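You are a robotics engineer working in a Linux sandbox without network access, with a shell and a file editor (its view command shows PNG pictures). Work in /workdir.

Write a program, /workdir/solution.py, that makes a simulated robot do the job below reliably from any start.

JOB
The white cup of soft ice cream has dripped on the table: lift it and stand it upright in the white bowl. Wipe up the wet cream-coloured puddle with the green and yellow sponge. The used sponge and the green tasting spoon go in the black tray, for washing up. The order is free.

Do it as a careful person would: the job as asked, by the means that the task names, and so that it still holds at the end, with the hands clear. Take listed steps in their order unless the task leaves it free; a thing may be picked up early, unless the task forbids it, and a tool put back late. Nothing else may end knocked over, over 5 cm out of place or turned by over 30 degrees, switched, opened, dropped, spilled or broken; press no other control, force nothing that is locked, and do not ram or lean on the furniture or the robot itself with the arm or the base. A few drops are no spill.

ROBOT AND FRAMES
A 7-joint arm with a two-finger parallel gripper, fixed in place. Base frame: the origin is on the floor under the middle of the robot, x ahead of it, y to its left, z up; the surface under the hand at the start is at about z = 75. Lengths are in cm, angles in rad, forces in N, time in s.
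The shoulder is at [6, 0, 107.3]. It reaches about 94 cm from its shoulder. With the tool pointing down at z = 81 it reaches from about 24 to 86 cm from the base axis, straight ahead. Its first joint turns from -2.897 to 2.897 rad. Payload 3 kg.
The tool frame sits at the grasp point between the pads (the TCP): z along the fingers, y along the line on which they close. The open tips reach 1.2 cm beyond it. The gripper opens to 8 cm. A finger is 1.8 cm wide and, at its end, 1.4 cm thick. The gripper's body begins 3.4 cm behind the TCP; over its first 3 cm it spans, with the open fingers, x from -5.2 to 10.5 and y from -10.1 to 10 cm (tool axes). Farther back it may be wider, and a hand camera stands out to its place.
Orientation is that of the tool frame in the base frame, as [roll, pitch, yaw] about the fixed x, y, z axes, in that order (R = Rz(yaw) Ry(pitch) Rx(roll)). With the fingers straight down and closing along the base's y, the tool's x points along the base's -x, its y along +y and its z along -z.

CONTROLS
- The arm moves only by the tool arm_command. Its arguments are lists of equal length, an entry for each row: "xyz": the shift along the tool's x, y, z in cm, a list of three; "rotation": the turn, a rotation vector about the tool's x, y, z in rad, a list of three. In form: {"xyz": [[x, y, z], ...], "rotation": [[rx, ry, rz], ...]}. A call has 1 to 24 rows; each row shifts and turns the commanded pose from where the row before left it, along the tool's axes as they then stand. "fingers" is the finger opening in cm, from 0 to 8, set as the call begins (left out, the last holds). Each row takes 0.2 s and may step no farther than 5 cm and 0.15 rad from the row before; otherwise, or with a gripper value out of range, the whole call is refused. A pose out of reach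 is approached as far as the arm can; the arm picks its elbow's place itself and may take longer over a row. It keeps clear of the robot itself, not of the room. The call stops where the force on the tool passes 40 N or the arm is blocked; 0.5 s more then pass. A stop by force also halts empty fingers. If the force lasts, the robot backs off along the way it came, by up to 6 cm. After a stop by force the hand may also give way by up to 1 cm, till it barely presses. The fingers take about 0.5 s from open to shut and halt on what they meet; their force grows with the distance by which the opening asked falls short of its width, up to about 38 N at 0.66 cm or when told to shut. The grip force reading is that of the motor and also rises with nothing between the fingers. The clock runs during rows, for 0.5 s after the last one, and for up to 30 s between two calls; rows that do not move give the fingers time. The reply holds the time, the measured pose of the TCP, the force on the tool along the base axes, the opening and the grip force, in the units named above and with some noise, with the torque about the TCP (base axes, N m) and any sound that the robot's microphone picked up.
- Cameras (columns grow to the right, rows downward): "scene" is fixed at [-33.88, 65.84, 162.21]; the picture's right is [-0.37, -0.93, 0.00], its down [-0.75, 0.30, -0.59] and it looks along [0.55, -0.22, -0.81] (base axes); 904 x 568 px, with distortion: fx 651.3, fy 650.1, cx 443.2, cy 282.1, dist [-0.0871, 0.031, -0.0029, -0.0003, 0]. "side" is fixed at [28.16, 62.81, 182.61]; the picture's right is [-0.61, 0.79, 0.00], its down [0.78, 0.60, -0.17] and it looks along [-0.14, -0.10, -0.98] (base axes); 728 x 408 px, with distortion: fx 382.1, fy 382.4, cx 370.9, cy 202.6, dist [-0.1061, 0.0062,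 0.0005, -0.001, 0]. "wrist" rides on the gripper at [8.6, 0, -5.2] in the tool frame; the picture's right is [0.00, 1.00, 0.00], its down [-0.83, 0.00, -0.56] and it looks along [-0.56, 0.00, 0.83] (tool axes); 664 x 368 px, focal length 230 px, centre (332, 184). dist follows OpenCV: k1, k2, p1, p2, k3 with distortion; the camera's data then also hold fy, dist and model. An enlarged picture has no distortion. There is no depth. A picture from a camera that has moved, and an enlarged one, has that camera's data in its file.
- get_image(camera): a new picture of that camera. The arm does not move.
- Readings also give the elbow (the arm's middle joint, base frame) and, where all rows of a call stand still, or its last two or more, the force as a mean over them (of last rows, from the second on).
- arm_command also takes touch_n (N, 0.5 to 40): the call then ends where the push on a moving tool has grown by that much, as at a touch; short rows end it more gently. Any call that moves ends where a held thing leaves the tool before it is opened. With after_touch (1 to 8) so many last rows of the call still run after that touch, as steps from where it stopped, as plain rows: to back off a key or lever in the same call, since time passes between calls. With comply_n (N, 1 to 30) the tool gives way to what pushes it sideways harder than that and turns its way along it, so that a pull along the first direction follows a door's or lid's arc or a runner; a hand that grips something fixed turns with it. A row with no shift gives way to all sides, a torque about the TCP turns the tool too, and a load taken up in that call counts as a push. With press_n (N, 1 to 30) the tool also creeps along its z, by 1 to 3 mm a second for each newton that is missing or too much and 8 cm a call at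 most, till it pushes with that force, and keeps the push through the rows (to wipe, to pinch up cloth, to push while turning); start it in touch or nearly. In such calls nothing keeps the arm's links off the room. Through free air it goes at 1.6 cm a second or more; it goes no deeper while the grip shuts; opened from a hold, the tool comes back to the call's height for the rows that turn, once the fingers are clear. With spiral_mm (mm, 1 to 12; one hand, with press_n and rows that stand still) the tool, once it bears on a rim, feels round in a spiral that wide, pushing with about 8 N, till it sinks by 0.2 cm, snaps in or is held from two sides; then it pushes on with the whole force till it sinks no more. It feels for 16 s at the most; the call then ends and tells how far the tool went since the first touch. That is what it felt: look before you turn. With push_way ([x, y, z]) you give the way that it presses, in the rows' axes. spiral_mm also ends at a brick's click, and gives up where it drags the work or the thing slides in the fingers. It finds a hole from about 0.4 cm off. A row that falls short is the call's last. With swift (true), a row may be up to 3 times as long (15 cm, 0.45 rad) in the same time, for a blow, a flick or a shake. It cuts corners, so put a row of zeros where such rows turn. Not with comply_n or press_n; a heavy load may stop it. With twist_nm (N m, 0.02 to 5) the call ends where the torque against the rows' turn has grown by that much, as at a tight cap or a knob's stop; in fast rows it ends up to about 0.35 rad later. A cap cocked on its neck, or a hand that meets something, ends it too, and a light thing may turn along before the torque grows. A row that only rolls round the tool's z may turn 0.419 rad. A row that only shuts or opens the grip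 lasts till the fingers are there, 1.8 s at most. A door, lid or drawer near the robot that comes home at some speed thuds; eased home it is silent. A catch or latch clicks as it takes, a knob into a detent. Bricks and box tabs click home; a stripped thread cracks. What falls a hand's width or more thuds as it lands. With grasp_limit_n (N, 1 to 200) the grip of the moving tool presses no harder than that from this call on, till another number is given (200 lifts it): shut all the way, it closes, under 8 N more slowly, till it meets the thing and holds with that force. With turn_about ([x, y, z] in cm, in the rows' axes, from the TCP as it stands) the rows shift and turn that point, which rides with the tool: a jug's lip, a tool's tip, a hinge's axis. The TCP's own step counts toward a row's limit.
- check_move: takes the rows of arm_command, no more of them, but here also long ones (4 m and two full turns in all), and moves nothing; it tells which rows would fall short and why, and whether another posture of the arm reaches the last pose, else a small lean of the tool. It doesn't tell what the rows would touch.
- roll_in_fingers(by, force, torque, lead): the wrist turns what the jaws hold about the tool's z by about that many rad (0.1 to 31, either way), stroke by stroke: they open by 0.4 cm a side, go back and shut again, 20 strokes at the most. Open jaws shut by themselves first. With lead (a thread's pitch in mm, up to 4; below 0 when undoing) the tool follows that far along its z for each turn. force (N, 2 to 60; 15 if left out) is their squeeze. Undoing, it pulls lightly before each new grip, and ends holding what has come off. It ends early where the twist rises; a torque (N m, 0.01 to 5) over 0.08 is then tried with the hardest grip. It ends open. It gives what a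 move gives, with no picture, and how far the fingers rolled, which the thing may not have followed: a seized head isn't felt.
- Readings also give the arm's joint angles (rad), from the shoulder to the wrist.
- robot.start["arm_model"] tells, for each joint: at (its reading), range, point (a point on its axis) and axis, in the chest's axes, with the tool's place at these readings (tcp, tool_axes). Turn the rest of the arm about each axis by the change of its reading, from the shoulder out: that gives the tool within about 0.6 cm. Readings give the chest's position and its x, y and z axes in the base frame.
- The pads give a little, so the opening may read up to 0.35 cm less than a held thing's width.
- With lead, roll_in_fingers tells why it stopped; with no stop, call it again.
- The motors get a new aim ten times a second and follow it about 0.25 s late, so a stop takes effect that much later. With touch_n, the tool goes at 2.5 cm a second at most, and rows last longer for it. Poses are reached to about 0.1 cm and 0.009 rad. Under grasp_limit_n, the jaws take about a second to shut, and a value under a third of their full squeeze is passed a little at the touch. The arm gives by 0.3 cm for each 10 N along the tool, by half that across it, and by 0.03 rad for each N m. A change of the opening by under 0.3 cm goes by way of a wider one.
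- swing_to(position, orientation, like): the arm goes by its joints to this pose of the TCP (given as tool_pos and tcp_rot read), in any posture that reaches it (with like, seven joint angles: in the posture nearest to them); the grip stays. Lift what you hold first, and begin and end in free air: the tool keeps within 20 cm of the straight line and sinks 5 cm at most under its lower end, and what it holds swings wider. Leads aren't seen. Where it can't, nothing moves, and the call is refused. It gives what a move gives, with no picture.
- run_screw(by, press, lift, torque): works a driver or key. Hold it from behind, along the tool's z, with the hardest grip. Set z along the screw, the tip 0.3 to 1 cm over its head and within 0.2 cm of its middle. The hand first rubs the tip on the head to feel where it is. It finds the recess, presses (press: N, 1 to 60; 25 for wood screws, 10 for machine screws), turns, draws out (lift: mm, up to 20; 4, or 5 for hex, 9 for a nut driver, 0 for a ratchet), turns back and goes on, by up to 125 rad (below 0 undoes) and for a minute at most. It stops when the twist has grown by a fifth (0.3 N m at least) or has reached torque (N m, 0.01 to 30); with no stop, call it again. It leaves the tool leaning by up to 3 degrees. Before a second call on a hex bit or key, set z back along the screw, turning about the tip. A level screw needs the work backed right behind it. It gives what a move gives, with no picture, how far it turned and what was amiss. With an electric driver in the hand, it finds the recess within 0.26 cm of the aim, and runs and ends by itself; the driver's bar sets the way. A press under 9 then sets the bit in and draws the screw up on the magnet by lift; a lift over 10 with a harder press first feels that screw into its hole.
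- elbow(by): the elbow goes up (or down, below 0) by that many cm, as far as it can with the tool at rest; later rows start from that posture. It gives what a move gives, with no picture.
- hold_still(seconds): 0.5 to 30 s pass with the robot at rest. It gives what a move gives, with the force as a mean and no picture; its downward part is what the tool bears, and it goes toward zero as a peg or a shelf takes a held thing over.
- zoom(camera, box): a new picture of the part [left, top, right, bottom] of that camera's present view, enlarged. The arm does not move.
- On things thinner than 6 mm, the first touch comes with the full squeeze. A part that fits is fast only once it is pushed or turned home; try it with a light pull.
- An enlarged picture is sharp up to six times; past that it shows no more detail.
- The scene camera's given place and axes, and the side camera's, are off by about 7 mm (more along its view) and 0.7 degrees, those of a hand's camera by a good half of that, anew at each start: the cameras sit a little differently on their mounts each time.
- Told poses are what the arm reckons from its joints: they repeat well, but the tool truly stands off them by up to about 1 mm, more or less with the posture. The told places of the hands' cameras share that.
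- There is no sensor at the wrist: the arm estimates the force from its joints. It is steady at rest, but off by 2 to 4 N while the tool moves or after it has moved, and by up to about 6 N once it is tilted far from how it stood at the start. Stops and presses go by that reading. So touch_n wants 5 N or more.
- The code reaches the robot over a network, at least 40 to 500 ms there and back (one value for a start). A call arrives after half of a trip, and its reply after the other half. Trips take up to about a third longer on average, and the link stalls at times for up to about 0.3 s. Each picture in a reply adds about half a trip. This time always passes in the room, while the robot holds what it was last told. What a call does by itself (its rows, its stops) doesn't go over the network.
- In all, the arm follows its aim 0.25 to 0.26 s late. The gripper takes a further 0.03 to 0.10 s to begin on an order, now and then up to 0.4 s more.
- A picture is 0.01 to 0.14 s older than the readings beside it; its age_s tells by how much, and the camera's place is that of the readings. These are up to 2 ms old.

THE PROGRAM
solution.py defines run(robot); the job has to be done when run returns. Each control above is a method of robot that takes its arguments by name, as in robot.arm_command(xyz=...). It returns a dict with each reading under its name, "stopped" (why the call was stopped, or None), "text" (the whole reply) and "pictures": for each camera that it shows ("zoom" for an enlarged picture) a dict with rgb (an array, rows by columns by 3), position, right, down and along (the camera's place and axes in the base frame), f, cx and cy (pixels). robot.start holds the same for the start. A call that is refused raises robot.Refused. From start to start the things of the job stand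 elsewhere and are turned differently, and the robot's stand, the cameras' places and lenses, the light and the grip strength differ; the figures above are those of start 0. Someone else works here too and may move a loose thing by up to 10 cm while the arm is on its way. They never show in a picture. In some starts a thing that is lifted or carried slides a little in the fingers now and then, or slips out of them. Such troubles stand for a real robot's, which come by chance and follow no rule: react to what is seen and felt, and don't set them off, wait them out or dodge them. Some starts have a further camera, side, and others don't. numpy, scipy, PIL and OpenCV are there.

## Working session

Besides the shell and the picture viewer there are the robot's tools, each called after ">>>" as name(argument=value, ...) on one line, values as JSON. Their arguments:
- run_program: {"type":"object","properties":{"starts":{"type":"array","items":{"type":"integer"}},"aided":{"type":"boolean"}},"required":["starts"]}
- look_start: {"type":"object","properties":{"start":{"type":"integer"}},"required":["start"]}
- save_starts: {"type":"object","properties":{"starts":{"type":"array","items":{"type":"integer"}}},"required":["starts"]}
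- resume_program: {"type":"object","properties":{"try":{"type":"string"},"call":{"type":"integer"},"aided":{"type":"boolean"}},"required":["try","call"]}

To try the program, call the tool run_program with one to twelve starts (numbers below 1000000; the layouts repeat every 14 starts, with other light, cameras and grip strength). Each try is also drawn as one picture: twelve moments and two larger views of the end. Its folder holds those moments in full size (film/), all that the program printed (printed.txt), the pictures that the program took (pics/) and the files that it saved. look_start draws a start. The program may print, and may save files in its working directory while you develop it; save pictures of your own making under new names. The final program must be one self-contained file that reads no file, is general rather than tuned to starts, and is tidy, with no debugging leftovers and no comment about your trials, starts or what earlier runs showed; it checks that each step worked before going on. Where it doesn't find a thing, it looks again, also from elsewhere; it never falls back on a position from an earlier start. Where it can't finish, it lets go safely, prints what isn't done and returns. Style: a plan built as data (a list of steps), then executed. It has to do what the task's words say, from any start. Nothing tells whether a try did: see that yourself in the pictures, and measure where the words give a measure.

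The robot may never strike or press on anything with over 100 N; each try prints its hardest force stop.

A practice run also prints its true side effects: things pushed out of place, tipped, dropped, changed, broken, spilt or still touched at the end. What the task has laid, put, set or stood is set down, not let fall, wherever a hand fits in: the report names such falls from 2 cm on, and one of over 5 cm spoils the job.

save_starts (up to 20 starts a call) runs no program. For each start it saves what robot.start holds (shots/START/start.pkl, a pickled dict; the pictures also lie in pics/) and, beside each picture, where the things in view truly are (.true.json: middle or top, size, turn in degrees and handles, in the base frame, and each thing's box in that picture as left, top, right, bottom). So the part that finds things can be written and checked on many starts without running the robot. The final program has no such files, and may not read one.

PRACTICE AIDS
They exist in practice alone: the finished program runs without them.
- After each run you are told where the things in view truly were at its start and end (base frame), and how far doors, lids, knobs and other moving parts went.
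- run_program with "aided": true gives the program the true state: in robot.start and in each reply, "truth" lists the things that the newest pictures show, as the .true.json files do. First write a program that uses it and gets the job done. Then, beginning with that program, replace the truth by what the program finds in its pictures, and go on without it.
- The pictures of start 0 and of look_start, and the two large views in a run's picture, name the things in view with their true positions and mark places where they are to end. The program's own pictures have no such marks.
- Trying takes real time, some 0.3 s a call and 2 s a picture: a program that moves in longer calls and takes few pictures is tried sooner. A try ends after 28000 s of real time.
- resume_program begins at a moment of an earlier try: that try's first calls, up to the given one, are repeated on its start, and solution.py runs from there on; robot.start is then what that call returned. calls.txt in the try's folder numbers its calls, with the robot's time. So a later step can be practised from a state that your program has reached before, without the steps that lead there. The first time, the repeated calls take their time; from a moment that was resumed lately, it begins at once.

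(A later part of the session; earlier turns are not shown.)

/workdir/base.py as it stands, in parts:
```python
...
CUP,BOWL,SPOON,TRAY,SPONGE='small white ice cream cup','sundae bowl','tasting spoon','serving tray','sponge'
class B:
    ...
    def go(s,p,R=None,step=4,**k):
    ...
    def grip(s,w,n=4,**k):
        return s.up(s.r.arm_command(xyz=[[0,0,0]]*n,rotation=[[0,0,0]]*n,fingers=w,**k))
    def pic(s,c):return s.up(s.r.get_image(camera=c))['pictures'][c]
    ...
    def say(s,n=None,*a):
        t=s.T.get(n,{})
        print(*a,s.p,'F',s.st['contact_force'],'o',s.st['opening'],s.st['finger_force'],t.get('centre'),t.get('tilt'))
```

```bash
cd /workdir; cat parts/30_arm.py parts/40_job.py
```

```text
def hand_axes(side, tilt=0.0, towards=None):
    """The hand with its camera on this side and its fingers tilted from straight down, by default to that side."""
    down = np.column_stack([heading(side), np.cross(-UP, heading(side)), -UP])
    return turn(np.cross(heading(side if towards is None else towards), UP) * tilt) @ down


def fingers(opening):
    """The corners of each finger in the tool's frame."""
    outline = ((0, TIP), (1.4, TIP), (0, PALM), (2.7, PALM))
    return [np.array([[x, side * (opening / 2 + y), z] for x in (-1, 1) for y, z in outline]) for side in (-1, 1)]


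HAND_BODY = np.vstack([block((-5.2, 5.2), (-10.2, 10.2), (PALM - 5, PALM)), block((5.2, 11), (-3, 3), (PALM - 4, PALM))])


@dataclass
class Obstacle:
    """An upright box with rounded corners: half its straight sides, the corners' radius and its top's z."""
    at: np.ndarray
    yaw: float
    half: tuple
    radius: float
    top: float

    def distance(self, points):
        along, across = np.abs(local(points, self.at, self.yaw))
        beside = np.hypot(np.maximum(along - self.half[0], 0), np.maximum(across - self.half[1], 0)) - self.radius
        above = points[:, 2] - self.top
        return np.hypot(np.maximum(beside, 0), np.maximum(above, 0)) + np.minimum(np.maximum(beside, above), 0)


class Arm:
    """The arm's kinematics, to choose postures and to foresee how it follows a path."""

    def __init__(self, start):
        model, chest = start["arm_model"], np.array(start["chest position"])
        self.zero, self.limits = np.array(model["at"]), np.array(model["range"]) + [0.06, -0.06]
        self.limits[3, 0] = 0.55    # short of the stretched elbow
        self.points, self.axes = np.array(model["point"]) + chest, np.array(model["axis"])
        self.axes /= np.linalg.norm(self.axes, axis=1, keepdims=True)
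        self.tool = Pose(np.array(model["tcp"]) + chest, Rotation.from_matrix(np.transpose(model["tool_axes"])).as_matrix())
        self.shoulder = self.points[0]

    def bearing(self, at):
        return np.arctan2(at[1] - self.shoulder[1], at[0] - self.shoulder[0])

    def forward(self, joints):
        """The tool's pose, and each joint's point and axis."""
        axes, shift, points, directions = np.eye(3), np.zeros(3), [], []
        for point, axis, own in zip(self.points, self.axes, turn(self.axes * (joints - self.zero)[:, None])):
            points.append(axes @ point + shift)
            directions.append(axes @ axis)
            shift, axes = shift + axes @ (point - own @ point), axes @ own
        return Pose(axes @ self.tool.at + shift, axes @ self.tool.axes), np.array(points), np.array(directions)

    def solve(self, goal, joints, elbow_up=False, rounds=8):
        """The joints nearest to the given ones that bring the tool to the goal, or None."""
        for _ in range(rounds):
            pose, points, directions = self.forward(joints)
            error = np.r_[(goal.at - pose.at) / 30, Rotation.from_matrix(goal.axes @ pose.axes.T).as_rotvec()]
            if np.abs(error).max() < 1e-3:
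                return joints
            jacobian = np.vstack([np.cross(directions, pose.at - points).T / 30, directions.T])
            jacobian[:, 2] *= not elbow_up
            change = jacobian.T @ np.linalg.solve(jacobian @ jacobian.T + 1e-4 * np.eye(6), error)
            joints = np.clip(joints + change * min(1, 0.4 / np.abs(change).max()), *self.limits.T)
        return None

    def posture(self, goal):
        """Joints with the elbow up that bring the tool to the goal, or None."""
        bearing = self.bearing(goal.at)
        side = np.arctan2(goal.axes[0, 1], -goal.axes[1, 1])
        sideways = goal.axes[:, 2] @ heading(bearing + np.pi / 2)
        for roll in (1.5 * sideways, 3.0 * sideways):
            last = wrapped(bearing + np.pi - side - roll / 2 - self.limits[6].mean()) + self.limits[6].mean()
            joints = self.solve(goal, np.array([bearing, 0.5, 0.0, 1.9, roll, 0.6, last]), elbow_up=True, rounds=25)
            if joints is not None:
                return joints
        return None

    def follow(self, joints, path):
        """The joints along a path of poses, or None where the arm would run out of reach or twist itself."""
        pose, track = self.forward(joints)[0], []
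        for goal in path:
            for pose in pose.way_to(goal, 3.0, 0.15):
                before, joints = joints, self.solve(pose, joints)
                if joints is None or np.abs(joints - before).max() > 0.5 or abs(joints[2]) > 1.1:
                    return None
                track.append(joints)
        return track

    def clearance(self, track, obstacles, table, opening=WIDEST, load=()):
        """The least distance of hand, load, wrist and forearm from the obstacles, and of the wrist from the table."""
        hand, balls = [], []
        shape = np.vstack([HAND_BODY, *fingers(opening), *load])
        for joints in track:
            pose, points, _ = self.forward(joints)
            hand.append(pose.outward(shape))
            balls += [pose.outward(np.array([0, 0, -14.0])), points[6], *np.linspace(points[4], points[3], 4)]
        hand, balls = np.vstack(hand), np.array(balls)
        return min([balls[:, 2].min() - 6.5 - table]
                   + [min(o.distance(hand).min(), o.distance(balls).min() - 6.5) for o in obstacles])


class Hand:
    """The robot's controls, in terms of poses."""

    def __init__(self, robot):
        self.robot, self.state, self.camera_fix = robot, robot.start, np.zeros(6)

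    @property
    def pose(self):
        return Pose(np.array(self.state["tool_pos"]), Rotation.from_euler("xyz", self.state["tcp_rot"]).as_matrix())

    @property
    def joints(self):
        return np.array(self.state["joint angles"])

    @property
    def opening(self):
        return self.state["opening"]

    def command(self, control, **arguments):
        """Returns why the arm stopped early, or None."""
        try:
            self.state = control(**arguments)
        except self.robot.Refused as refusal:
            raise Setback(str(refusal)) from refusal
        if DBG:dbg_move(self,{k:v for k,v in arguments.items() if k not in('xyz','rotation','position','orientation','like','push_way')} if 'xyz' in arguments else 'swing')
        return self.state["stopped"]

    def rows(self, poses, **options):
        """Go through closely spaced poses; returns why the arm stopped early, or None."""
        steps = [a.inverse @ b for a, b in zip([self.pose] + poses, poses)]
        for first in range(0, len(steps), 24):
            part = steps[first:first + 24]
            stopped = self.command(self.robot.arm_command, xyz=[step.at.tolist() for step in part], **options,
                                   rotation=[Rotation.from_matrix(step.axes).as_rotvec().tolist() for step in part])
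            if stopped:
                return stopped
        return None

    def path(self, goals, step, turn_step=0.14):
        poses = [self.pose]
        for goal in goals:
            poses += poses[-1].way_to(goal, step, turn_step)
        return poses[1:]

    def move(self, *goals, step=3.5, turn_step=0.14, exact=False, **options):
        """Go straight from goal to goal."""
        stopped = self.rows(self.path(goals, step, turn_step), **options)
        miss = np.linalg.norm(self.pose.at - goals[-1].at)
        if stopped or miss > 2.0:
            raise Setback(stopped or "the arm fell short of its goal")
        if exact and miss > 0.15:
            self.move(goals[-1])

    def feel_down(self, z, step):
        """Creep down to this height at most; returns whether something ended it sooner."""
        return self.rows(self.path([self.pose.raised(z - self.pose.at[2])], step), touch_n=5) is not None

    def swing(self, goal, joints):
        stopped = self.command(self.robot.swing_to, position=goal.at.tolist(), like=joints.tolist(),
                               orientation=Rotation.from_matrix(goal.axes).as_euler("xyz").tolist())
        if stopped:
            raise Setback(stopped)

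    def rest(self, **options):
        self.rows([self.pose] * 4, **options)

    def grip(self, opening, force=200):
        self.rest(fingers=opening, grasp_limit_n=force)

    def look(self, camera="wrist", hidden=()):
        picture = self.robot.get_image(camera=camera)["pictures"][camera]
        if camera != "wrist":
            return View(picture, hidden=hidden)
        own = [self.pose.outward(corners * [1.2, 1, 1] + [0, 0, 0.2]) for corners in fingers(self.opening)]
        return View(picture, self.camera_fix, [*own, *hidden])


FINDERS = {"cup": find_cup, "bowl": find_bowl, "spoon": find_spoon, "sponge": find_sponge,
           "tray": find_tray, "puddle": find_puddle}
OUTLINES = {  # as obstacles: half the straight sides, the corners' radius and the height
    "cup": ((0, 0), CUP_RADIUS + 0.2, CUP_TOP), "bowl": ((0, 0), BOWL_RADIUS, BOWL_RIM + 0.1),
    "spoon": ((4.2, 0), 1.2, 0.8), "sponge": ((4.0, 2.5), 0.5, 3.5), "tray": ((11, 6.5), 1.5, TRAY_SIZE[2])}
BODIES = {"cup": rings((2.5, 0), (3.0, 3.5), (CUP_RADIUS + 0.1, CUP_RIM), (3.4, 9.5), (2.2, CUP_TOP)),
          "spoon": slab(SPOON_SIZE), "sponge": slab(np.add(SPONGE_SIZE, 0.4))}


@dataclass
class Hold:
    """A thing in the hand: its pose in the tool's frame, where it stood and the fingers' opening on it."""
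    name: str
    pose: Pose
    origin: Pose
    width: float = WIDEST

    def hand_for(self, place):
        """The hand's pose that puts the thing in this place."""
        return place @ self.pose.inverse

    @property
    def body(self):
        return self.pose.outward(BODIES[self.name])


class Job:
    """What is known of the table, and the ways to look and to move that all steps share."""

    def __init__(self, robot):
        self.hand, self.arm = Hand(robot), Arm(robot.start)
        self.table, self.things, self.others = TABLE_HEIGHT, {}, []
        self.middle = self.hold = self.view = self.wet = None
        self.calibrated = False

    def obstacles(self, *without):
        """All that stands on the table, but for the things named."""
        standing = [(thing, OUTLINES[name]) for name, thing in self.things.items() if name in OUTLINES and name not in without]
        standing += [(thing, ((0, 0), thing.radius, CUP_RIM + 0.3)) for thing in self.others]
        return [Obstacle(t.at, t.yaw, half, radius, t.at[2] + top) for t, (half, radius, top) in standing]

    def clearance(self, track, *without, hold=None, opening=WIDEST):
        if hold:
            return self.arm.clearance(track, self.obstacles(hold.name, *without), self.table, hold.width, [hold.body])
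        return self.arm.clearance(track, self.obstacles(*without), self.table, opening)

    def tray_margin(self, points):
        """How far these points lie inside the tray's walls."""
        along, across = np.abs(local(points, self.things["tray"].at, self.things["tray"].yaw))
        return min(TRAY_SIZE[0] / 2 - along.max(), TRAY_SIZE[1] / 2 - across.max()) - TRAY_WALL

    def level(self, name, at):
        """The height of what a thing in this place stands on."""
        if name == "cup" and "bowl" in self.things and apart(at, self.things["bowl"].at) < 3:
            return self.table + BOWL_FLOOR
        if name in BODIES and "tray" in self.things and self.tray_margin([at]) > 0:
            return self.table + TRAY_FLOOR
        return self.table

    def rise(self, height):
        """Bring the tool straight up to at least this height over the table."""
        if self.hand.pose.at[2] < self.table + height - 0.5:
            self.hand.move(self.hand.pose.at_least(self.table + height))

    def travel(self, goal, joints):
        """Take the empty hand to a pose in free air, over whatever stands in between."""
        if len(self.hand.pose.way_to(goal, 3, 0.2)) == 1:
            return self.hand.move(goal)
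        for height in (0, 18, 24, 32):
            ends = [pose.at_least(self.table + height) for pose in (self.hand.pose, goal)]
            up, down = self.arm.follow(self.hand.joints, ends[:1]), self.arm.follow(joints, ends[1:])
            if not (up and down):
                continue
            track = np.linspace(up[-1], down[-1], 12)
            lowest = min(self.arm.forward(q)[0].at[2] for q in track)
            if lowest > self.table + 7 and self.clearance(track) > 3:
                self.rise(height)
                self.hand.swing(ends[1], down[-1])
                if ends[1].at[2] > goal.at[2]:
                    self.hand.move(goal)
                return
        raise Setback("no clear way for the arm")

    def way(self, hold, joints, goal, *without):
        """The start and end of the lowest clear crossing by which a held thing gets over a pose and down to it."""
        for height in (4.5, 6.2, 9.0, 13.0):
            ends = [pose.raised(max(self.table + height - (pose @ hold.pose).at[2], 0))
                    for pose in (self.arm.forward(joints)[0], goal)]
            up = self.arm.follow(joints, ends[:1])
            across = up and self.arm.follow(up[-1], ends[1:])
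            down = across and self.arm.follow(across[-1], [goal])
            if not down or self.clearance(down, *without, hold=hold) < 0.3:
                return None
            if self.clearance(across, hold=hold) > 1.2:
                return ends
        return None

    def carry(self, goals, *without):
        """Bring the held thing over the first of these hand poses that it can get down to; returns that pose."""
        for goal in goals:
            ends = self.way(self.hold, self.hand.joints, goal, *without)
            if ends:
                self.hand.move(*ends, step=2.5, turn_step=0.1)
                return goal
        raise Setback(f"no clear way for the {self.hold.name}")

    def holding(self):
        return self.hold is not None and abs(self.hand.opening - self.hold.width) < min(0.45 * self.hold.width, 1.0)

    def look(self):
        """A picture from the hand, less what its load covers."""
        self.view = self.hand.look(hidden=[self.hand.pose.outward(self.hold.body)] if self.hold else [])
        return self.view

    def look_down_on(self, at, height=29):
        """A picture from straight above a place, with the camera this high over the table."""
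        bearing = self.arm.bearing(at)
        if self.hold:    # the place shows ahead of the load
            sides = self.hand.pose.yaw + np.array([0, 0.8, -0.8, 1.6, -1.6, 2.4, -2.4])
            eye = np.r_[at[:2], self.table + 24]
            self.carry(Pose(eye + 4 * heading(side) - hand_axes(side) @ CAMERA, hand_axes(side)) for side in sides)
            return self.look()
        for back, (offset, tilt) in product((0, 6, 12), ((-0.8, 0.6), (-1.4, 0.6), (0.0, 0.6), (-1.4, 0.0))):
            axes = hand_axes(bearing + offset, tilt)
            goal = Pose(np.r_[at[:2], self.table + height] - back * heading(bearing) - axes @ CAMERA, axes)
            joints = self.arm.posture(goal)
            if joints is not None and self.clearance([joints]) > 2.5:
                self.travel(goal, joints)
                return self.look()
        raise Setback("no place to look from")

    def spot(self, name, views, near, reach):
        """Where these views show a thing, or None."""
        if name == "puddle" and "cup" in self.things:
            cup = self.things["cup"].pose.outward(BODIES["cup"])
            views = [View(view.picture, view.fix, [*view.hidden, cup]) for view in views]
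        thing = FINDERS[name](views, near, reach, self.level(name, near) if reach < NEARBY else self.table)
        if DBG:print('FOUND',name,len(views),thing and (thing.at,round(np.degrees(thing.yaw)),round(float(thing.radius),2)),dbg_err(self,name,thing))
        if thing:
            thing.at[2] = self.level(name, thing.at)
        return thing

    def notice_moves(self):
        """Note the new place of any thing that the last picture shows to have been moved."""
        for name, known in self.things.items():
            if name in OUTLINES and not (self.hold and self.hold.name == name) and apart(known.at, self.view.place) < 32:
                seen = self.spot(name, [self.view], known.at, 12)
                if seen and apart(seen.at, known.at) > 2.5:
                    self.things[name] = seen

    def overviews(self):
        """Pictures of the whole table: from the fixed cameras, then from the hand, from one place after another."""
        for camera in sorted(set(self.hand.robot.start["pictures"]) - {"wrist"}):
            yield self.hand.look(camera)
        bearing = self.arm.bearing(self.middle)
        for shift in [0] + [18 * heading(bearing + k * np.pi / 2) for k in range(4)]:
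            yield self.look_down_on(self.middle + shift, 42)

    def guesses(self, name):
        """Places where a thing may be, its last one first."""
        if name in self.things:
            yield self.things[name].at
        for view in self.overviews():
            rough = self.spot(name, [view], self.middle, 45)
            if rough:
                yield rough.at

    def locate(self, name):
        """Find a thing with the empty hand, and see it from straight above."""
        for at in self.guesses(name):
            for _ in range(3):
                thing = self.spot(name, [self.look_down_on(at)], at, 16)
                if not thing:
                    break
                self.things[name] = thing
                if apart(thing.at, at) < 3:
                    return thing
                at = thing.at
        raise Setback(f"the {name} is nowhere to be seen")


def survey(job):
    """Look the table over from several sides, calibrate the hand camera on it and find the things."""
    hand, scene = job.hand, job.hand.look("scene")
    aim = scene.on_level(scene.centre, job.table)[0]
    rough = [thing.at for name in OUTLINES if (thing := job.spot(name, [scene], aim, 55))]
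    job.middle = np.mean(rough, 0) if len(rough) > 2 else aim
    bearing = job.arm.bearing(job.middle)
    out = np.clip(apart(job.middle, job.arm.shoulder), 50, 65)
    views = []
    for side, tilt, back, height in SURVEY:
        at = np.r_[(job.arm.shoulder + (out - back) * heading(bearing))[:2], job.table + height]
        goal = Pose(at, hand_axes(bearing + side, tilt))
        if not views:
            hand.move(Pose(at, hand.pose.axes), fingers=WIDEST)
        joints = job.arm.posture(goal)
        if joints is not None:
            job.travel(goal, joints)
        views.append(hand.look())
    hand.camera_fix, job.table, agreeing = calibrate(views, job.middle, TABLE_HEIGHT)
    if DBG:print('CAL',hand.camera_fix.round(5).tolist(),job.table,agreeing)
    job.calibrated = agreeing > 80
    views = [View(view.picture, hand.camera_fix, view.hidden) for view in views]
    for name in FINDERS:
        thing = job.spot(name, views, job.middle, 45)
        if thing:
            job.things[name] = thing
    round_things = [job.things.get(name) or job.locate(name) for name in ("cup", "bowl")]
    job.others = find_others(views, job.middle, 45, job.table, round_things)
    for name in FINDERS:
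        if name not in job.things:
            job.locate(name)
```

```bash
cd /workdir; cat parts/50_steps.py; cat dev.py build.sh lg.sh replay.py
```

```text
def cup_grasps(job, cup):
    """Tilted grasps just under the cup's rim, the deepest first. The palm stays clear of the swirl."""
    bearing, grasps = job.arm.bearing(cup.at), []
    for offset, tilt in product(np.radians(np.arange(0, -171, -10)), np.radians([50, 44])):
        axes = hand_axes(bearing + offset, tilt)
        from_swirl = abs(wrapped(bearing + offset + np.pi - cup.yaw))
        room = np.interp(np.degrees(from_swirl), [0, 20, 60, 90], [4.2, 4.15, 3.4, 2.9]) + 0.35
        grasp = Pose(cup.at + (CUP_RIM - 0.2) * UP - axes @ [0.6, 0, room + PALM], axes)
        hold = Hold("cup", grasp.inverse @ Pose.upright(cup.at, bearing + offset), Pose.upright(cup.at, bearing + offset))
        grasps.append((room + 0.1 * abs(offset + 0.9) - 0.3 * tilt, grasp, hold))
    return [(grasp, hold) for _, grasp, hold in sorted(grasps, key=lambda entry: entry[0])]


def sides_along(job, thing):
    """The two ways to line the hand up with a long thing; first the one that leaves the wrist more room to turn."""
    easiest = job.arm.bearing(thing.at) + np.pi - job.arm.limits[6].mean()
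    return sorted((thing.yaw, thing.yaw + np.pi), key=lambda side: abs(wrapped(side - easiest)))


def spoon_grasps(job, spoon):
    """Grasps from above across the spoon's handle, with the fingertips on the table."""
    for along, side in product((0.3, -1.0, -2.5), sides_along(job, spoon)):
        grasp = Pose(spoon.at + along * heading(spoon.yaw) + TIP * UP, hand_axes(side))
        yield grasp, Hold("spoon", grasp.inverse @ spoon.pose, spoon.pose)


def sponge_grasps(job, sponge):
    """Grasps from above across the sponge's width, leaning outward only as far as the reach demands."""
    bearing = job.arm.bearing(sponge.at)
    for lean, side in product(np.radians([0, 5, 10, 15, 20]), sides_along(job, sponge)):
        grasp = Pose(sponge.at + 2.6 * UP, hand_axes(side, lean, bearing))
        squared = Pose(grasp.at, hand_axes(side, lean * np.cos(bearing - side)))    # the pads square it up
        yield grasp, Hold("sponge", squared.inverse @ sponge.pose, sponge.pose)


def bowl_places(job):
    """The middle of the bowl's floor, with the hand coming from one side or another."""
    bowl = job.things["bowl"]
    for offset in np.radians([-40, -30, -55, -20, -70, -10, -90, 0]):
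        yield Pose.upright(bowl.at + BOWL_FLOOR * UP, job.arm.bearing(bowl.at) + offset)


def tray_places(job, name, wanted):
    """Free places across the tray; first those nearest to the wanted distance from its middle towards its far end."""
    tray = job.things["tray"]
    outward = tray.yaw + np.pi * (np.cos(tray.yaw - job.arm.bearing(tray.at)) < 0)
    held = job.hand.pose @ job.hold.pose if job.hold else job.things[name].pose
    yaws = sorted((tray.yaw + np.pi / 2, tray.yaw - np.pi / 2), key=lambda yaw: -heading(yaw) @ held.axes[:, 0])
    for along, yaw in product(sorted(np.arange(-8, 8.1, 0.5), key=lambda along: abs(along - wanted)), yaws):
        place = Pose.upright(tray.at + along * heading(outward) + TRAY_FLOOR * UP, yaw)
        body = place.outward(BODIES[name])
        if job.tray_margin(body) > 1.0 and min(o.distance(body).min() for o in job.obstacles(name, "tray")) > 1.0:
            yield place


@dataclass
class Handling:
    """How a thing is taken and where it goes."""
    grasps: Callable
    opening: float
    squeeze: float
    widths: tuple
    target: str
    places: Callable


HANDLING = {
    "cup": Handling(cup_grasps, WIDEST, 12, (6.0, 7.3), "bowl", bowl_places),
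    "spoon": Handling(spoon_grasps, 3.0, 20, (0.3, 1.9), "tray", lambda job: tray_places(job, "spoon", 7.5)),
    "sponge": Handling(sponge_grasps, WIDEST, 15, (1.0, 5.7), "tray", lambda job: tray_places(job, "sponge", -1.0))}


def plan_grasp(job, name):
    """The best grasp from which the arm can also take the thing where it goes: pose, hold and the posture above it."""
    handling = HANDLING[name]
    for grasp, hold in handling.grasps(job, job.things[name]):
        joints = job.arm.posture(grasp)
        above = joints is not None and job.arm.follow(joints, [grasp.raised(HOVER)])
        resting_on = [handling.target] if name != "cup" and hold.origin.at[2] > job.table else []
        if not above or job.clearance([joints], name, *resting_on, opening=handling.opening) < 0.3:
            continue
        if any(job.way(hold, joints, hold.hand_for(place), handling.target) for place in islice(handling.places(job), 8)):
            return grasp, hold, above[-1]
    raise Setback(f"no grasp of the {name} will do")


def drift_of(job, name, needed=True):
    """Look at a thing from where the hand is; returns the small move from its noted place to its seen one."""
    known = job.things[name]
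    seen = job.spot(name, [job.look()], known.at, 14)
    if not seen and needed:
        raise Setback(f"the {name} isn't where it was")
    job.things[name] = seen = seen or known
    twist = 0.0 if name == "cup" else wrapped(2 * (seen.yaw - known.yaw)) / 2
    if apart(seen.at, known.at) > 1.2 or abs(twist) > 0.2:
        raise Setback(f"the {name} has been moved")
    return Pose.upright(seen.at, twist) @ Pose.upright(-known.at, 0.0)


def take(job, name):
    """Close in on a thing, looking at it on the way, then grip it and lift it."""
    hand, handling = job.hand, HANDLING[name]
    job.locate(name)
    job.notice_moves()
    grasp, hold, joints = plan_grasp(job, name)
    job.travel(grasp.raised(HOVER), joints)
    grasp = drift_of(job, name) @ grasp
    hand.move(grasp.raised(4), step=2, fingers=handling.opening)
    closer = drift_of(job, name) @ grasp
    if name == "cup" or apart(closer.at, grasp.at) > 0.7:    # flat things show too much aslant from here to better the aim
        grasp = closer
    hand.move(grasp.raised(0.5 if name == "spoon" else 0), step=2, exact=True)
    drift_of(job, name, needed=False)
    if name == "spoon" and hand.feel_down(grasp.at[2] - 0.4, 0.05):
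        hand.move(hand.pose.raised(0.06))
    hand.grip(0, handling.squeeze)
    if not handling.widths[0] < hand.opening < handling.widths[1]:
        raise Setback(f"the fingers missed the {name}")
    job.hold, hold.origin, hold.width = hold, Pose.upright(job.things[name].at, hold.origin.yaw), hand.opening
    hand.move(hand.pose.raised(2.0), step=1.0)
    if not job.holding():
        raise Setback(f"the {name} slipped out")
    hold.width = hand.opening
    if DBG:dbg_pic(job)


def measure_cup_in_hand(job):
    """See by its rim whether the cup has slid in the fingers."""
    view, hand = job.view, job.hand.pose
    rim = (hand @ job.hold.pose).at + CUP_RIM * UP
    middle, radius, share = fit_rim(View(view.picture, view.fix), rim, rim[2], CUP_RADIUS, thin=True, slack=0.45)
    seen = view.place + (np.r_[middle, rim[2]] - view.place) * CUP_RADIUS / radius
    if DBG:print('INHAND',seen-rim,round(share,2))
    if share > 0.6:
        job.hold.pose = job.hold.pose.moved((seen - rim) @ hand.axes)


def bring_near(job, handling):
    """Carry the held thing to where its target shows beside it, and see that the target hasn't been moved."""
    for _ in range(4):
        known = job.things[handling.target]
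        goals = [job.hold.hand_for(place) for place in handling.places(job)]
        if handling.target == "bowl":
            job.carry(goal.moved(5.5 * UP + 10 * np.cross(goal.axes[:, 1], UP)) for goal in goals)
        else:
            job.carry(goal.raised(7.5) for goal in goals)
        seen = job.spot(handling.target, [job.look()], known.at, 14)
        if not seen:
            job.hand.move(job.hand.pose.raised(8), step=2)
            seen = job.spot(handling.target, [job.look()], known.at, 18)
        if not seen:
            raise Setback(f"the {handling.target} isn't where it was")
        if apart(seen.at, known.at) < 1.0:
            return
        job.things[handling.target] = seen
    raise Setback(f"the {handling.target} doesn't stay put")


def release(job):
    """Open the fingers and draw them back and up."""
    hand, opening = job.hand, HANDLING[job.hold.name].opening if job.hold else WIDEST
    job.hold = None
    hand.grip(opening)
    back = hand.pose.moved(-2 * hand.pose.axes[:, 2])
    hand.move(back, back.raised(HOVER - 2).at_least(job.table + CUP_TOP + 3), step=2)


def set_down(job, goal):
    """Lower the held thing to this pose of the hand until it bears, and let go of it."""
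    hand, name = job.hand, job.hold.name
    hand.move(goal.raised(4.5), step=1.5)
    met = hand.feel_down(goal.at[2] + 0.8, 0.3) or hand.feel_down(goal.at[2] - 0.8, 0.07)
    if not job.holding():
        raise Setback(f"the {name} slipped out")
    if not met or hand.pose.at[2] > goal.at[2] + 1.8:
        raise Setback(f"the {name} didn't come to bear where it should")
    place = hand.pose @ job.hold.pose
    job.things[name] = Thing(np.r_[place.at[:2], job.level(name, place.at)], place.yaw)
    if DBG:dbg_pic(job)
    release(job)


def put_away(job, name):
    """Take a thing, unless it is in the hand already, and set it down where it goes."""
    handling = HANDLING[name]
    if not job.hold:
        job.locate(handling.target)
        take(job, name)
    bring_near(job, handling)
    if name == "cup":
        measure_cup_in_hand(job)
    set_down(job, job.carry((job.hold.hand_for(place) for place in handling.places(job)), handling.target))


def wiping_lanes(job):
    """The corners of rectangles round which the sponge covers the wet patch broadside, without meeting anything.

    First come those that overrun the patch most, keep the most room and turn the hand least.
    """
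    hold, middle = job.hold, np.r_[job.wet.mean(0), job.table]
    now = (job.hand.pose @ hold.pose).yaw
    shape, obstacles = np.vstack([HAND_BODY, hold.body]), job.obstacles("sponge")
    ends, sides = (1.5, 0.7), (3.5, 1.0, -1.0)
    options = product(np.radians(np.arange(-165, 181, 15)), (2.0, 0.8), ends, ends, sides, sides)
    for twist, room, back, front, right, left in sorted(options, key=lambda o: -np.dot(np.r_[abs(o[0]), o[1:]], [-0.3, 0.8, 1, 1, 0.3, 0.3])):
        along, across = local(job.wet, middle, now + twist)
        lanes = min(along.min() + SPONGE_SIZE[0] / 2 - back, 0), max(along.max() - SPONGE_SIZE[0] / 2 + front, 0)
        span = across.min() - right, across.max() + left
        frame = Pose.upright(middle, now + twist)
        spots = [[hold.hand_for(frame @ Pose.upright(np.array([x, y, 0]), 0.0)) for y in np.linspace(*span, 7)] for x in lanes]
        swept = np.vstack([pose.outward(shape) for lane in spots for pose in lane])
        if all(o.distance(swept).min() > room for o in obstacles):
            corners = [lane[end] for lane in spots for end in (0, -1)]
            if job.arm.follow(job.hand.joints, [corners[0].raised(5), *corners]) and job.way(hold, job.hand.joints, corners[0]):
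                yield corners


def wipe(job, name):
    """Rub the sponge to and fro over what is wet, lane by lane."""
    hand = job.hand
    if not job.hold:
        take(job, name)
    if job.wet is None:
        job.wet = job.things["puddle"].points
    job.look_down_on(job.things["puddle"].at)
    job.notice_moves()
    corners = next(wiping_lanes(job), None)
    if not corners:
        raise Setback("no room to wipe")
    job.carry(corners[:1])
    hand.move(corners[0].raised(0.8), step=1.5)
    pressing = dict(press_n=WIPING_FORCE, push_way=(-UP @ hand.pose.axes).tolist())
    hand.rest(**pressing)
    for lane in (corners[:2], corners[2:]) * 2:
        hand.move(*(corner.raised(hand.pose.at[2] - corner.at[2]) for corner in (*lane, lane[0])), step=1.0, **pressing)
        if not job.holding() or hand.pose.at[2] < job.table + TIP + 0.25:
            raise Setback("the sponge has slid in the fingers")
    hand.move(hand.pose.raised(3), step=1.5)


def cup_in_bowl(job):
    cup = job.locate("cup")
    bowl = job.spot("bowl", [job.view], cup.at, 8)
    if bowl:
        job.things["bowl"] = bowl
    return bool(bowl) and apart(cup.at, bowl.at) < 1.0


def in_tray(job, name):
    job.locate("tray")
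    thing = job.spot(name, [job.view], job.things["tray"].at, 16) or job.locate(name)
    job.things[name] = thing
    return job.tray_margin(thing.pose.outward(BODIES[name])) > -0.5


def table_dry(job):
    film = find_film(job.look_down_on(job.things["puddle"].at), job.things["puddle"])
    if len(film):
        job.wet = film
    return not len(film)


@dataclass(frozen=True)
class Step:
    """A piece of the job: the thing it needs in the hand, how it is done and how to see that it holds."""
    words: str
    thing: str
    do: Callable
    holds: Callable


PLAN = [
    Step("look the table over", None, lambda job, _: survey(job), lambda job: job.calibrated),
    Step("stand the cup in the bowl", "cup", put_away, cup_in_bowl),
    Step("put the spoon in the tray", "spoon", put_away, lambda job: in_tray(job, "spoon")),
    Step("wipe up the puddle", "sponge", wipe, table_dry),
    Step("put the sponge in the tray", "sponge", put_away, lambda job: not job.hold and in_tray(job, "sponge"))]


def let_go(job):
    """Empty the hand safely: what it still holds goes back where it stood, or else straight down."""
    hand = job.hand
    hand.rest()
    if job.holding():
        try:
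            return set_down(job, job.carry([job.hold.hand_for(job.hold.origin)], HANDLING[job.hold.name].target))
        except Setback:
            if job.holding():
                hand.feel_down(job.table + TIP, 0.15)
    if job.hold:
        job.things[job.hold.name].at[:2] = (hand.pose @ job.hold.pose).at[:2]
    if hand.pose.at[2] < job.table + CUP_TOP + 3 or hand.opening < WIDEST - 0.5:
        release(job)


def attempt(job, step, only_check=False):
    """Do a step, or only see whether it still holds. After a setback the hand is left empty and clear."""
    try:
        if job.hold and job.hold.name != step.thing:
            let_go(job)
        if not only_check:
            step.do(job, step.thing)
        return step.holds(job)
    except Setback as setback:
        print(f"Setback in '{step.words}': {setback}")
        if DBG:log('SETBACK',setback)
        if DBG:dbg_pic(job)
        with suppress(Setback):
            let_go(job)
        return False


def run(robot):
    job, done = Job(robot), set()
    for _ in range(ROUNDS):
        settled = True
        for step in PLAN:
            if DBG:log('=====',step.words,step in done)
            if step in done and attempt(job, step, only_check=True):
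                continue
            settled = False
            done.discard(step)
            if any(attempt(job, step) for _ in range(ATTEMPTS)):
                done.add(step)
        if settled:
            break
    with suppress(Setback):
        if job.hold:
            let_go(job)
        job.rise(25)
    undone = [step.words for step in PLAN if step not in done]
    print("Not done: " + "; ".join(undone) if undone else "The job is done.")


import pickle
np.set_printoptions(precision=2,suppress=True,linewidth=190)
DBG=False
LOG=open('log.txt','w')
def log(*a):print(*a,file=LOG,flush=True)
def dbg_move(h,o):
    s=h.state;tr=''
    for t in s.get('truth',[]):
        if t['name'] in WATCH and (t['name']!='tasting spoon' or t['centre'][0]<56):
            k=(t['centre'],t.get('tilt'),t.get('yaw'))
            if WATCH[t['name']]!=k:WATCH[t['name']]=k;tr+=f" {t['name'].split()[-1]}{t['centre']}t{t.get('tilt')}y{t.get('yaw')}"+(str([c[2] for c in t['corners']]) if 'corners' in t else '')
    extra=[l for l in s['text'].split('\n') if l.split(':')[0] not in('time_s','tool_pos','tcp_rot','contact_force','ft_torque','opening','finger_force','joint angles','elbow',"joints allow a turn about the tool's z of",'chest position','chest axes')]
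    log(f"{s['time_s']:5.1f}",s['tool_pos'],'q',np.round(s['joint angles'],1).tolist(),'F',s['contact_force'],'o',s['opening'],s['finger_force'],o or '',tr,*[e[:330] for e in extra])
WATCH=dict.fromkeys(['small white ice cream cup','sundae bowl','tasting spoon','serving tray','sponge'])
def dbg_pic(job,w=90):
    h=job.hand;h.look();v=View(h.robot.start['pictures']['scene']);u=v.pixels(h.pose.at+[0,0,1])
    u=np.clip(u,[w,w*.63],[903-w,567-w*.63]);h.robot.zoom(camera='scene',box=[int(u[0]-w),int(u[1]-w*.63),int(u[0]+w),int(u[1]+w*.63)])
NAMES={'cup':'small white ice cream cup','bowl':'sundae bowl','spoon':'tasting spoon','sponge':'sponge','tray':'serving tray'}
def dbg_err(job,name,thing):
    t=WATCH.get(NAMES.get(name))
    return f'err {thing.at[0]-t[0][0]:+.2f} {thing.at[1]-t[0][1]:+.2f}' if t and thing else ''
#!/bin/bash
# build.sh [extra files]: dev build; FINAL=1 strips the dev hooks
cd /workdir
if [ -n "$FINAL" ]; then cat parts/*.py | grep -v "if DBG:" > solution.py
else cat parts/*.py | sed 's/if DBG:print(/if DBG:log(/; s/if DBG:dbg_/if True:dbg_/; s/if DBG:log(/if True:log(/' > solution.py; cat dev.py "$@" >> solution.py; fi
python3 -m py_compile solution.py
#!/bin/bash
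# lg.sh RUN : log without finder candidates
grep -v '^cup \[\|^bowl \[\|^sponge \[\|^spoon \[\|^puddle \[' runs/$1*/log.txt | sed 's/ mean force.*//; s/tNoneyNone//; s/array//; s/ q \[[^]]*\]//' | cut -c1-${2:-200}
"""Rebuild the wrist views of a dev run with the truth at that time."""
import glob,re,json,ast,os,pickle,sys,time
exec(''.join(open('/workdir/parts/'+f).read() for f in ('00_head.py','10_view.py','20_find.py','30_arm.py','40_job.py')));DBG=False
np.set_printoptions(precision=2,suppress=True,linewidth=190)
def load(run):
    d=glob.glob(f'/workdir/runs/{run}')[0];L=open(d+'/log.txt').read().split('\n')
    m=[l for l in L if l.startswith('CAL')][0];fix=np.array([float(x) for x in re.findall(r'-?[\d.]+(?:e-?\d+)?',m[:m.index(']')])])
    ev=[];T={}
    for l in L:
        m=re.match(r'\s*([\d.]+) \[.*? o ([\d.]+) ([\d.]+)',l)
        if not m:continue
        for n,c,y in re.findall(r' (cup|bowl|spoon|tray|sponge)(\[[^\]]*\])t[^y]*y(None|-?[\d.]+)',l):T={**T,n:(np.array(ast.literal_eval(c)),None if y=='None' else float(y))}
        ev.append((float(m[1]),float(m[2]),float(m[3]),T))
    calls=[l.split() for l in open(d+'/calls.txt') if l[0].isdigit()]
    pics=sorted(f for f in glob.glob(d+'/pics/*.png') if '/000_' not in f);shots=[c for c in calls if c[3] in('get_image','zoom')]
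    first={}
    for e in ev:first={**e[3],**first}
    for p,c in zip(pics,shots):
        if 'wrist' not in p:continue
        t=float(c[1]);e=([x for x in ev if x[0]<=t+.01] or ev[:1])[-1]
        j=json.load(open(p[:-3]+'json'));pic={k:(np.array(v) if isinstance(v,list) else v) for k,v in j.items()};pic['rgb']=cv2.imread(p)[...,::-1].copy()
        v=View(pic);cam=np.array([[0,1,0],[-.829,0,-.559],[-.559,0,.829]]).T;R=v.axes@Rotation.from_matrix(cam).as_matrix().T;pose=Pose(v.place-R@CAMERA,R)
        hid=[pose.outward(c*[1.2,1,1]+[0,0,.2]) for c in fingers(e[1])];T={**first,**e[3]};held=None
        if e[2]>3:
            held=min(BODIES,key=lambda n:np.linalg.norm(T[n][0]-pose.at))
            drop={'cup':6.6,'spoon':1.2,'sponge':2.6}[held];hid.append(Pose.upright(np.r_[T[held][0][:2],pose.at[2]-drop],pose.yaw).outward(BODIES[held]))
        yield dict(t=t,file=p,view=View(pic,fix,hid),T=T,held=held,pose=pose,opening=e[1])
def shown(v,at,z,r=3):return v.sample(v.clear,Grid(at,r,r/3).at(z))[1].mean()
```

```bash
cd /workdir; ls runs/009_start0 runs/009_start0/film; ls runs/009_start0/pics | wc -l; ./lg.sh 009_start2 | head -90; cat sub.py pic_at.py montage.py
```

```text
runs/009_start0:
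calls.txt
film
film.png
log.txt
pics
printed.txt
solution.py

runs/009_start0/film:
00_0s.png
01_19s.png
02_43s.png
03_63s.png
04_83s.png
05_108s.png
06_151s.png
07_192s.png
08_234s.png
09_274s.png
10_323s.png
11_370s.png
258
===== look the table over False
FOUND cup 1 (([30.96, 46.61, 75.  ]), 325, 3.54) 
FOUND bowl 1 (([46.16, 81.48, 75.  ]), 0, 5.5) 
FOUND spoon 1 (([43.14, 34.77, 75.  ]), 40, 0.0) 
FOUND sponge 1 (([22.  , 75.94, 75.  ]), 96, 0.0) 
tray [14.6  54.28] 0.6 1.0 0.98
FOUND tray 1 (([14.6 , 54.28, 75.  ]), 78, 0.0) 
  3.6 [26.51, 47.57, 107.97] F [-0.6, -0.5, -1.6] o 8.01 0.0 {'fingers': 8.0}  cup[30.3, 45.5, 80.4]t0y89.0 bowl[45.2, 80.6, 77.3]t0y133.0 spoon[42.4, 33.3, 75.2]t0y43.0 tray[13.2, 53.5, 75.8]t0y-12.0
  5.9 [26.58, 47.56, 108.02] F [-1.2, 0.6, -1.6] o 8.01 0.0 swing 
  8.1 [25.75, 45.78, 100.04] F [-0.3, 1.1, -1.7] o 8.01 0.0 swing 
 10.3 [28.2, 51.32, 102.96] F [-1.0, 0.5, -2.4] o 8.01 0.1 swing 
 12.9 [30.62, 56.81, 95.03] F [0.9, 0.4, -1.5] o 8.01 0.1 swing 
 16.7 [29.76, 54.92, 111.96] F [1.0, 0.7, -0.7] o 8.01 0.0 swing 
CAL [-0.00396, -0.00185, -0.01285, -0.60989, -0.05069, -0.36012] 74.9882449985131 667
FOUND cup 5 (([30.13, 45.64, 74.99]), 100, 3.56) err -0.17 +0.14
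FOUND bowl 5 (([45.01, 80.77, 74.99]), 0, 5.57) err -0.19 +0.17
FOUND spoon 5 (([42.29, 33.4 , 74.99]), 42, 0.0) err -0.11 +0.10
FOUND sponge 5 (([21.21, 75.14, 74.99]), 96, 0.0) err -0.09 +0.04
tray [12.37 53.61] 0.55 1.0 0.99
FOUND tray 5 (([12.37, 53.61, 74.99]), 78, 0.0) err -0.83 +0.11
FOUND puddle 5 (([34.63, 64.51, 74.99]), 0, 4.55) 
===== stand the cup in the bowl False
 22.5 [41.02, 79.5, 94.85] F [-0.3, 0.8, -1.7] o 8.01 0.0 swing 
FOUND bowl 1 (([45.  , 80.71, 74.99]), 0, 5.57) err -0.20 +0.11
 26.5 [26.09, 44.5, 94.88] F [-0.2, -1.5, -1.3] o 8.01 0.1 swing 
FOUND cup 1 (([30.16, 45.58, 74.99]), 280, 3.56) err -0.14 +0.08
FOUND cup 1 (([30.18, 45.58, 74.99]), 280, 3.56) err -0.12 +0.08
FOUND spoon 1 (([42.34, 33.39, 74.99]), 42, 0.0) err -0.06 +0.09
FOUND sponge 1 (([21.23, 75.24, 74.99]), 96, 0.0) err -0.07 +0.14
tray [14.17 54.01] 0.47 0.62 0.57
FOUND tray 1 (([14.17, 54.01, 74.99]), 81, 0.0) err +0.97 +0.51
 28.4 [29.92, 45.57, 91.57] F [0.9, -0.8, -3.0] o 8.01 0.1 swing 
FOUND cup 1 (([30.14, 45.6 , 74.99]), 275, 3.57) err -0.16 +0.10
 29.7 [29.86, 45.64, 85.59] F [1.2, -0.2, -2.4] o 8.01 0.2 {'fingers': 8.0} 
FOUND cup 1 (([30.12, 45.57, 74.99]), 265, 3.58) err -0.18 +0.07
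 31.1 [29.78, 45.48, 81.53] F [0.7, 0.0, -2.6] o 8.01 0.1  
FOUND cup 1 (([30.15, 45.53, 74.99]), 180, 3.53) err -0.15 +0.03
 33.6 [29.77, 45.48, 81.56] F [0.7, 0.3, -2.1] o 6.66 9.6 {'fingers': 0, 'grasp_limit_n': 12} 
 34.6 [29.81, 45.57, 83.67] F [0.7, -0.1, -1.3] o 6.93 0.5   cup[30.5, 45.8, 80.5]t3y88.0
 37.1 [32.51, 59.85, 86.61] F [2.2, 0.3, -3.6] o 4.29 0.0   cup[29.0, 58.5, 78.1]t82y57.0 stopped in row 9: the held thing left the tool; the commanded pose is now the measured one
SETBACK stopped in row 9: the held thing left the tool; the commanded pose is now the measured one
 38.8 [32.54, 59.82, 86.75] F [1.8, 0.1, -3.3] o 1.83 0.7  
 40.5 [32.54, 59.82, 86.76] F [1.9, 0.1, -3.3] o 7.98 0.1 {'fingers': 8.0, 'grasp_limit_n': 200} 
 42.3 [31.09, 59.53, 95.98] F [0.1, -0.4, -3.3] o 7.98 0.0  
 45.2 [41.09, 79.41, 94.83] F [0.3, 0.1, -2.5] o 7.98 0.2 swing 
FOUND bowl 1 (([45.02, 80.72, 74.99]), 0, 5.57) err -0.18 +0.12
 48.3 [28.86, 58.4, 94.85] F [0.0, 0.3, -0.2] o 7.98 0.0 swing 
FOUND cup 1 None 
FOUND cup 1 (([24.6 , 64.49, 74.99]), 340, 3.46) err -4.40 +5.99
 49.7 [20.91, 62.52, 94.88] F [0.5, -1.3, -1.6] o 7.98 0.0 swing 
FOUND cup 1 None 
FOUND cup 1 None 
 51.5 [27.52, 57.18, 107.88] F [-0.2, 0.7, -0.9] o 7.98 0.0 swing 
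FOUND cup 1 None 
 53.8 [34.63, 73.68, 107.81] F [-0.9, -0.1, -1.3] o 7.98 0.1 swing 
FOUND cup 1 None 
 55.9 [11.49, 63.25, 107.83] F [-0.2, 0.0, -1.7] o 7.98 0.1 swing 
FOUND cup 1 (([-17.96,  80.61,  74.99]), 160, 3.4) err -46.96 +22.11
 58.1 [-20.04, 76.92, 94.83] F [-0.2, 1.9, -1.9] o 7.98 0.0 swing 
FOUND cup 1 None 
 61.3 [20.38, 40.57, 107.89] F [-0.1, 0.6, -1.3] o 7.98 0.1 swing 
FOUND cup 1 (([-14.24,  76.58,  74.99]), 180, 3.54) err -43.24 +18.08
 64.3 [-16.39, 73.03, 94.81] F [1.2, 1.4, -1.2] o 7.98 0.1 swing 
FOUND cup 1 None 
 67.5 [43.67, 51.14, 107.85] F [0.5, -1.5, -1.8] o 7.98 0.0 swing 
FOUND cup 1 None 
SETBACK the cup is nowhere to be seen
 70.1 [43.75, 51.08, 107.87] F [0.4, -1.7, -2.5] o 7.98 0.0  
 73.0 [41.05, 79.36, 94.85] F [1.1, 0.4, -1.5] o 7.98 0.1 swing 
FOUND bowl 1 (([45.01, 80.72, 74.99]), 0, 5.57) err -0.19 +0.12
 76.1 [28.88, 58.41, 94.84] F [0.5, 0.2, -2.0] o 7.98 0.0 swing 
FOUND cup 1 None 
FOUND cup 1 (([24.6 , 64.49, 74.99]), 340, 3.46) err -4.40 +5.99
 77.5 [20.94, 62.55, 94.83] F [1.4, 0.4, -1.7] o 7.98 0.1 swing 
FOUND cup 1 None 
FOUND cup 1 None 
 79.3 [27.52, 57.13, 107.85] F [-1.0, 0.6, -1.8] o 7.98 0.0 swing 
FOUND cup 1 (([17.9 , 68.84, 74.99]), 5, 3.89) err -11.10 +10.34
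 80.8 [14.44, 66.46, 94.82] F [0.7, 1.5, -1.8] o 7.98 0.1 swing 
FOUND cup 1 None 
 82.8 [34.64, 73.66, 107.79] F [0.7, -0.2, -0.5] o 7.98 0.0 swing 
FOUND cup 1 None 
 85.0 [11.45, 63.24, 107.81] F [-0.3, -1.2, -1.4] o 7.98 0.0 swing 
FOUND cup 1 None 
 87.0 [20.35, 40.59, 107.86] F [0.1, 1.5, -1.0] o 7.98 0.1 swing 
FOUND cup 1 None 
 89.2 [43.79, 51.12, 107.86] F [-1.4, 0.1, -1.3] o 7.98 0.0 swing 
FOUND cup 1 None 
SETBACK the cup is nowhere to be seen
 91.0 [43.75, 51.13, 107.84] F [-0.6, 0.4, -1.5] o 7.98 0.1  
def sub(p,*pairs):
    p='/workdir/parts/'+p;s=open(p).read()
    for a,b in pairs:
        assert s.count(a)==1,(p,a,s.count(a))
        s=s.replace(a,b)
    open(p,'w').write(s)
def between(p,a,b,new):
    p='/workdir/parts/'+p;s=open(p).read();i=s.index(a);j=s.index(b,i) if b else len(s)
    open(p,'w').write(s[:i]+new+s[j:])
"""pic_at.py RUN time... -> path of the first wrist picture taken at or after that time"""
import sys,glob,re
def pic_at(run,t):
    d=glob.glob(f'/workdir/runs/{run}*')[0]
    calls=[l.split() for l in open(d+'/calls.txt') if l[0].isdigit()]
    pics=sorted(f for f in glob.glob(d+'/pics/*.png') if '/000_' not in f)
    shots=[c for c in calls if c[3] in('get_image','zoom')]
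    assert len(pics)==len(shots),(len(pics),len(shots))
    return next(p for p,c in zip(pics,shots) if float(c[1])>=t-0.06 and 'wrist' in p)
if __name__=='__main__':print(*[pic_at(sys.argv[1],float(t)) for t in sys.argv[2:]])
import sys,cv2,numpy as np
out=sys.argv[1]; cols=int(sys.argv[2]); w=int(sys.argv[3])
ims=[]
for f in sys.argv[4:]:
    im=cv2.imread(f)
    if im is None: continue
    im=cv2.resize(im,(w,int(im.shape[0]*w/im.shape[1])),interpolation=cv2.INTER_AREA if im.shape[1]>w else cv2.INTER_CUBIC)
    cv2.putText(im,f[-28:],(4,14),0,0.45,(0,255,255),1)
    ims.append(im)
h=max(i.shape[0] for i in ims)
ims=[np.pad(i,((0,h-i.shape[0]),(0,0),(0,0))) for i in ims]
while len(ims)%cols: ims.append(np.zeros_like(ims[0]))
cv2.imwrite(out,np.vstack([np.hstack(ims[i:i+cols]) for i in range(0,len(ims),cols)]))
```

View /workdir/start0/pics/000_scene.png

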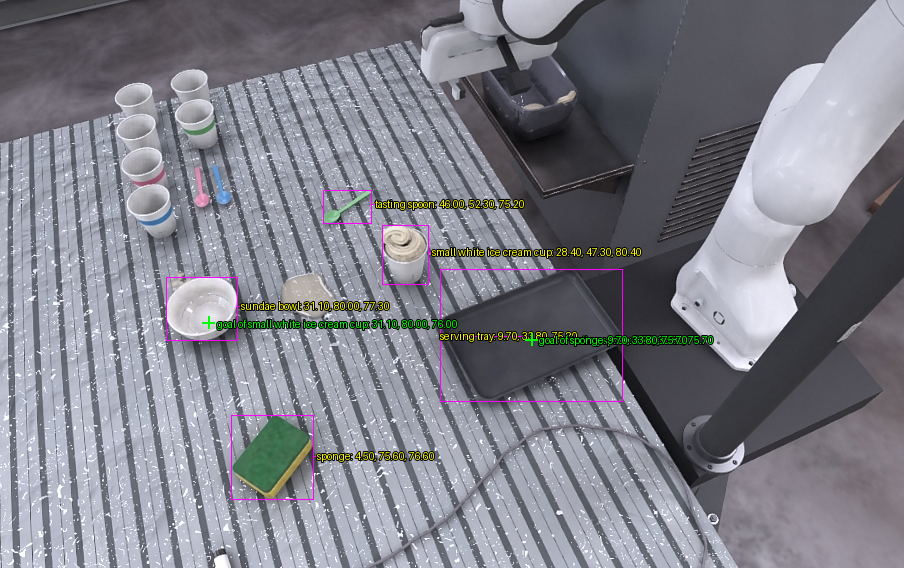

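```bash
cd /workdir; head -32 runs/009_start2/calls.txt | cut -c1-150; cat base.py | head -60
```

```text
1 0.1 s get_image
2 3.6 s arm_command
3 5.9 s swing_to
4 6.0 s get_image
5 8.1 s swing_to
6 8.2 s get_image
7 10.3 s swing_to
8 10.4 s get_image
9 12.9 s swing_to
10 13.0 s get_image
11 16.7 s swing_to
12 16.8 s get_image
13 22.5 s swing_to
14 22.6 s get_image
15 26.5 s swing_to
16 26.6 s get_image
17 28.4 s swing_to
18 28.4 s get_image
19 29.7 s arm_command
20 29.8 s get_image
21 31.1 s arm_command
22 31.1 s get_image
23 33.6 s arm_command
24 34.6 s arm_command
25 34.7 s get_image
26 34.8 s zoom
27 37.1 s arm_command
28 37.2 s get_image
29 37.3 s zoom
30 38.8 s arm_command
31 40.5 s arm_command
32 42.3 s arm_command
import numpy as np, pickle, json
from scipy.spatial.transform import Rotation as Rot
np.set_printoptions(precision=2,suppress=True,linewidth=150)
def proj(p,P):
    d=np.asarray(P,float)-p['position']
    x,y=d@p['right']/(d@p['along']),d@p['down']/(d@p['along'])
    if 'dist' in p:
        k=p['dist'];r2=x*x+y*y;s=1+k[0]*r2+k[1]*r2*r2
        x,y=x*s,y*s
    return p['cx']+p['f']*x,p['cy']+p.get('fy',p['f'])*y
def tool(az,tilt,flip=True):
    z=np.array([np.cos(az)*np.sin(tilt),np.sin(az)*np.sin(tilt),-np.cos(tilt)])
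    y=np.array([-np.sin(az),np.cos(az),0])*(-1 if flip else 1)
    return np.column_stack([np.cross(y,z),y,z])
CUP,BOWL,SPOON,TRAY,SPONGE='small white ice cream cup','sundae bowl','tasting spoon','serving tray','sponge'
class B:
    def __init__(s,robot):
        s.r=robot;s.st=robot.start;s.T={}
        s.up(robot.start)
    def up(s,r):
        if 'tool_pos' in r:s.st=r
        for t in r.get('truth',[]):s.T[t['name']]=t
        return r
    @property
    def p(s):return np.array(s.st['tool_pos'])
    @property
    def R(s):return Rot.from_euler('xyz',s.st['tcp_rot']).as_matrix()
    def go(s,p,R=None,step=4,**k):
        p0,R0=s.p,s.R;p=np.array(p,float)
        if R is None:R=R0
        rv=Rot.from_matrix(R0.T@R).as_rotvec()
        n=int(max(1,np.ceil(np.linalg.norm(p-p0)/step),np.ceil(np.linalg.norm(rv)/.14)))
        n=min(n,24)
        xyz=[];Rc=R0
        for i in range(n):
            xyz.append((Rc.T@(p-p0)/n).tolist());Rc=Rc@Rot.from_rotvec(rv/n).as_matrix()
        r=s.up(s.r.arm_command(xyz=xyz,rotation=[(rv/n).tolist()]*n,**k))
        if r['stopped']:print('STOP',r['stopped'])
        return r
    def grip(s,w,n=4,**k):
        return s.up(s.r.arm_command(xyz=[[0,0,0]]*n,rotation=[[0,0,0]]*n,fingers=w,**k))
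    def pic(s,c):return s.up(s.r.get_image(camera=c))['pictures'][c]
    def zoomat(s,P,w=75):
        u,v=proj(s.r.start['pictures']['scene'],P)
        u=np.clip(u,w,903-w);v=np.clip(v,w*.63,567-w*.63)
        return s.up(s.r.zoom(camera='scene',box=[int(u-w),int(v-w*.63),int(u+w),int(v+w*.63)]))['pictures']['zoom']
    def say(s,n=None,*a):
        t=s.T.get(n,{})
        print(*a,s.p,'F',s.st['contact_force'],'o',s.st['opening'],s.st['finger_force'],t.get('centre'),t.get('tilt'))
```

```bash
cd /workdir; cat > e.py <<'E'
def run(robot):
    b=B(robot);b.pic('wrist');b.say(CUP,'start')
    b.grip(0,grasp_limit_n=12);b.say(CUP,'grip')
    for k in range(8):
        b.go(b.p+[0,0,.4]);b.say(CUP,'up')
    for k in range(4):
        b.grip(0,n=1);b.say(CUP,'wait')
    print(b.st['text'][:900])
E
cat base.py e.py > solution.py
```

```text
(no output)
```

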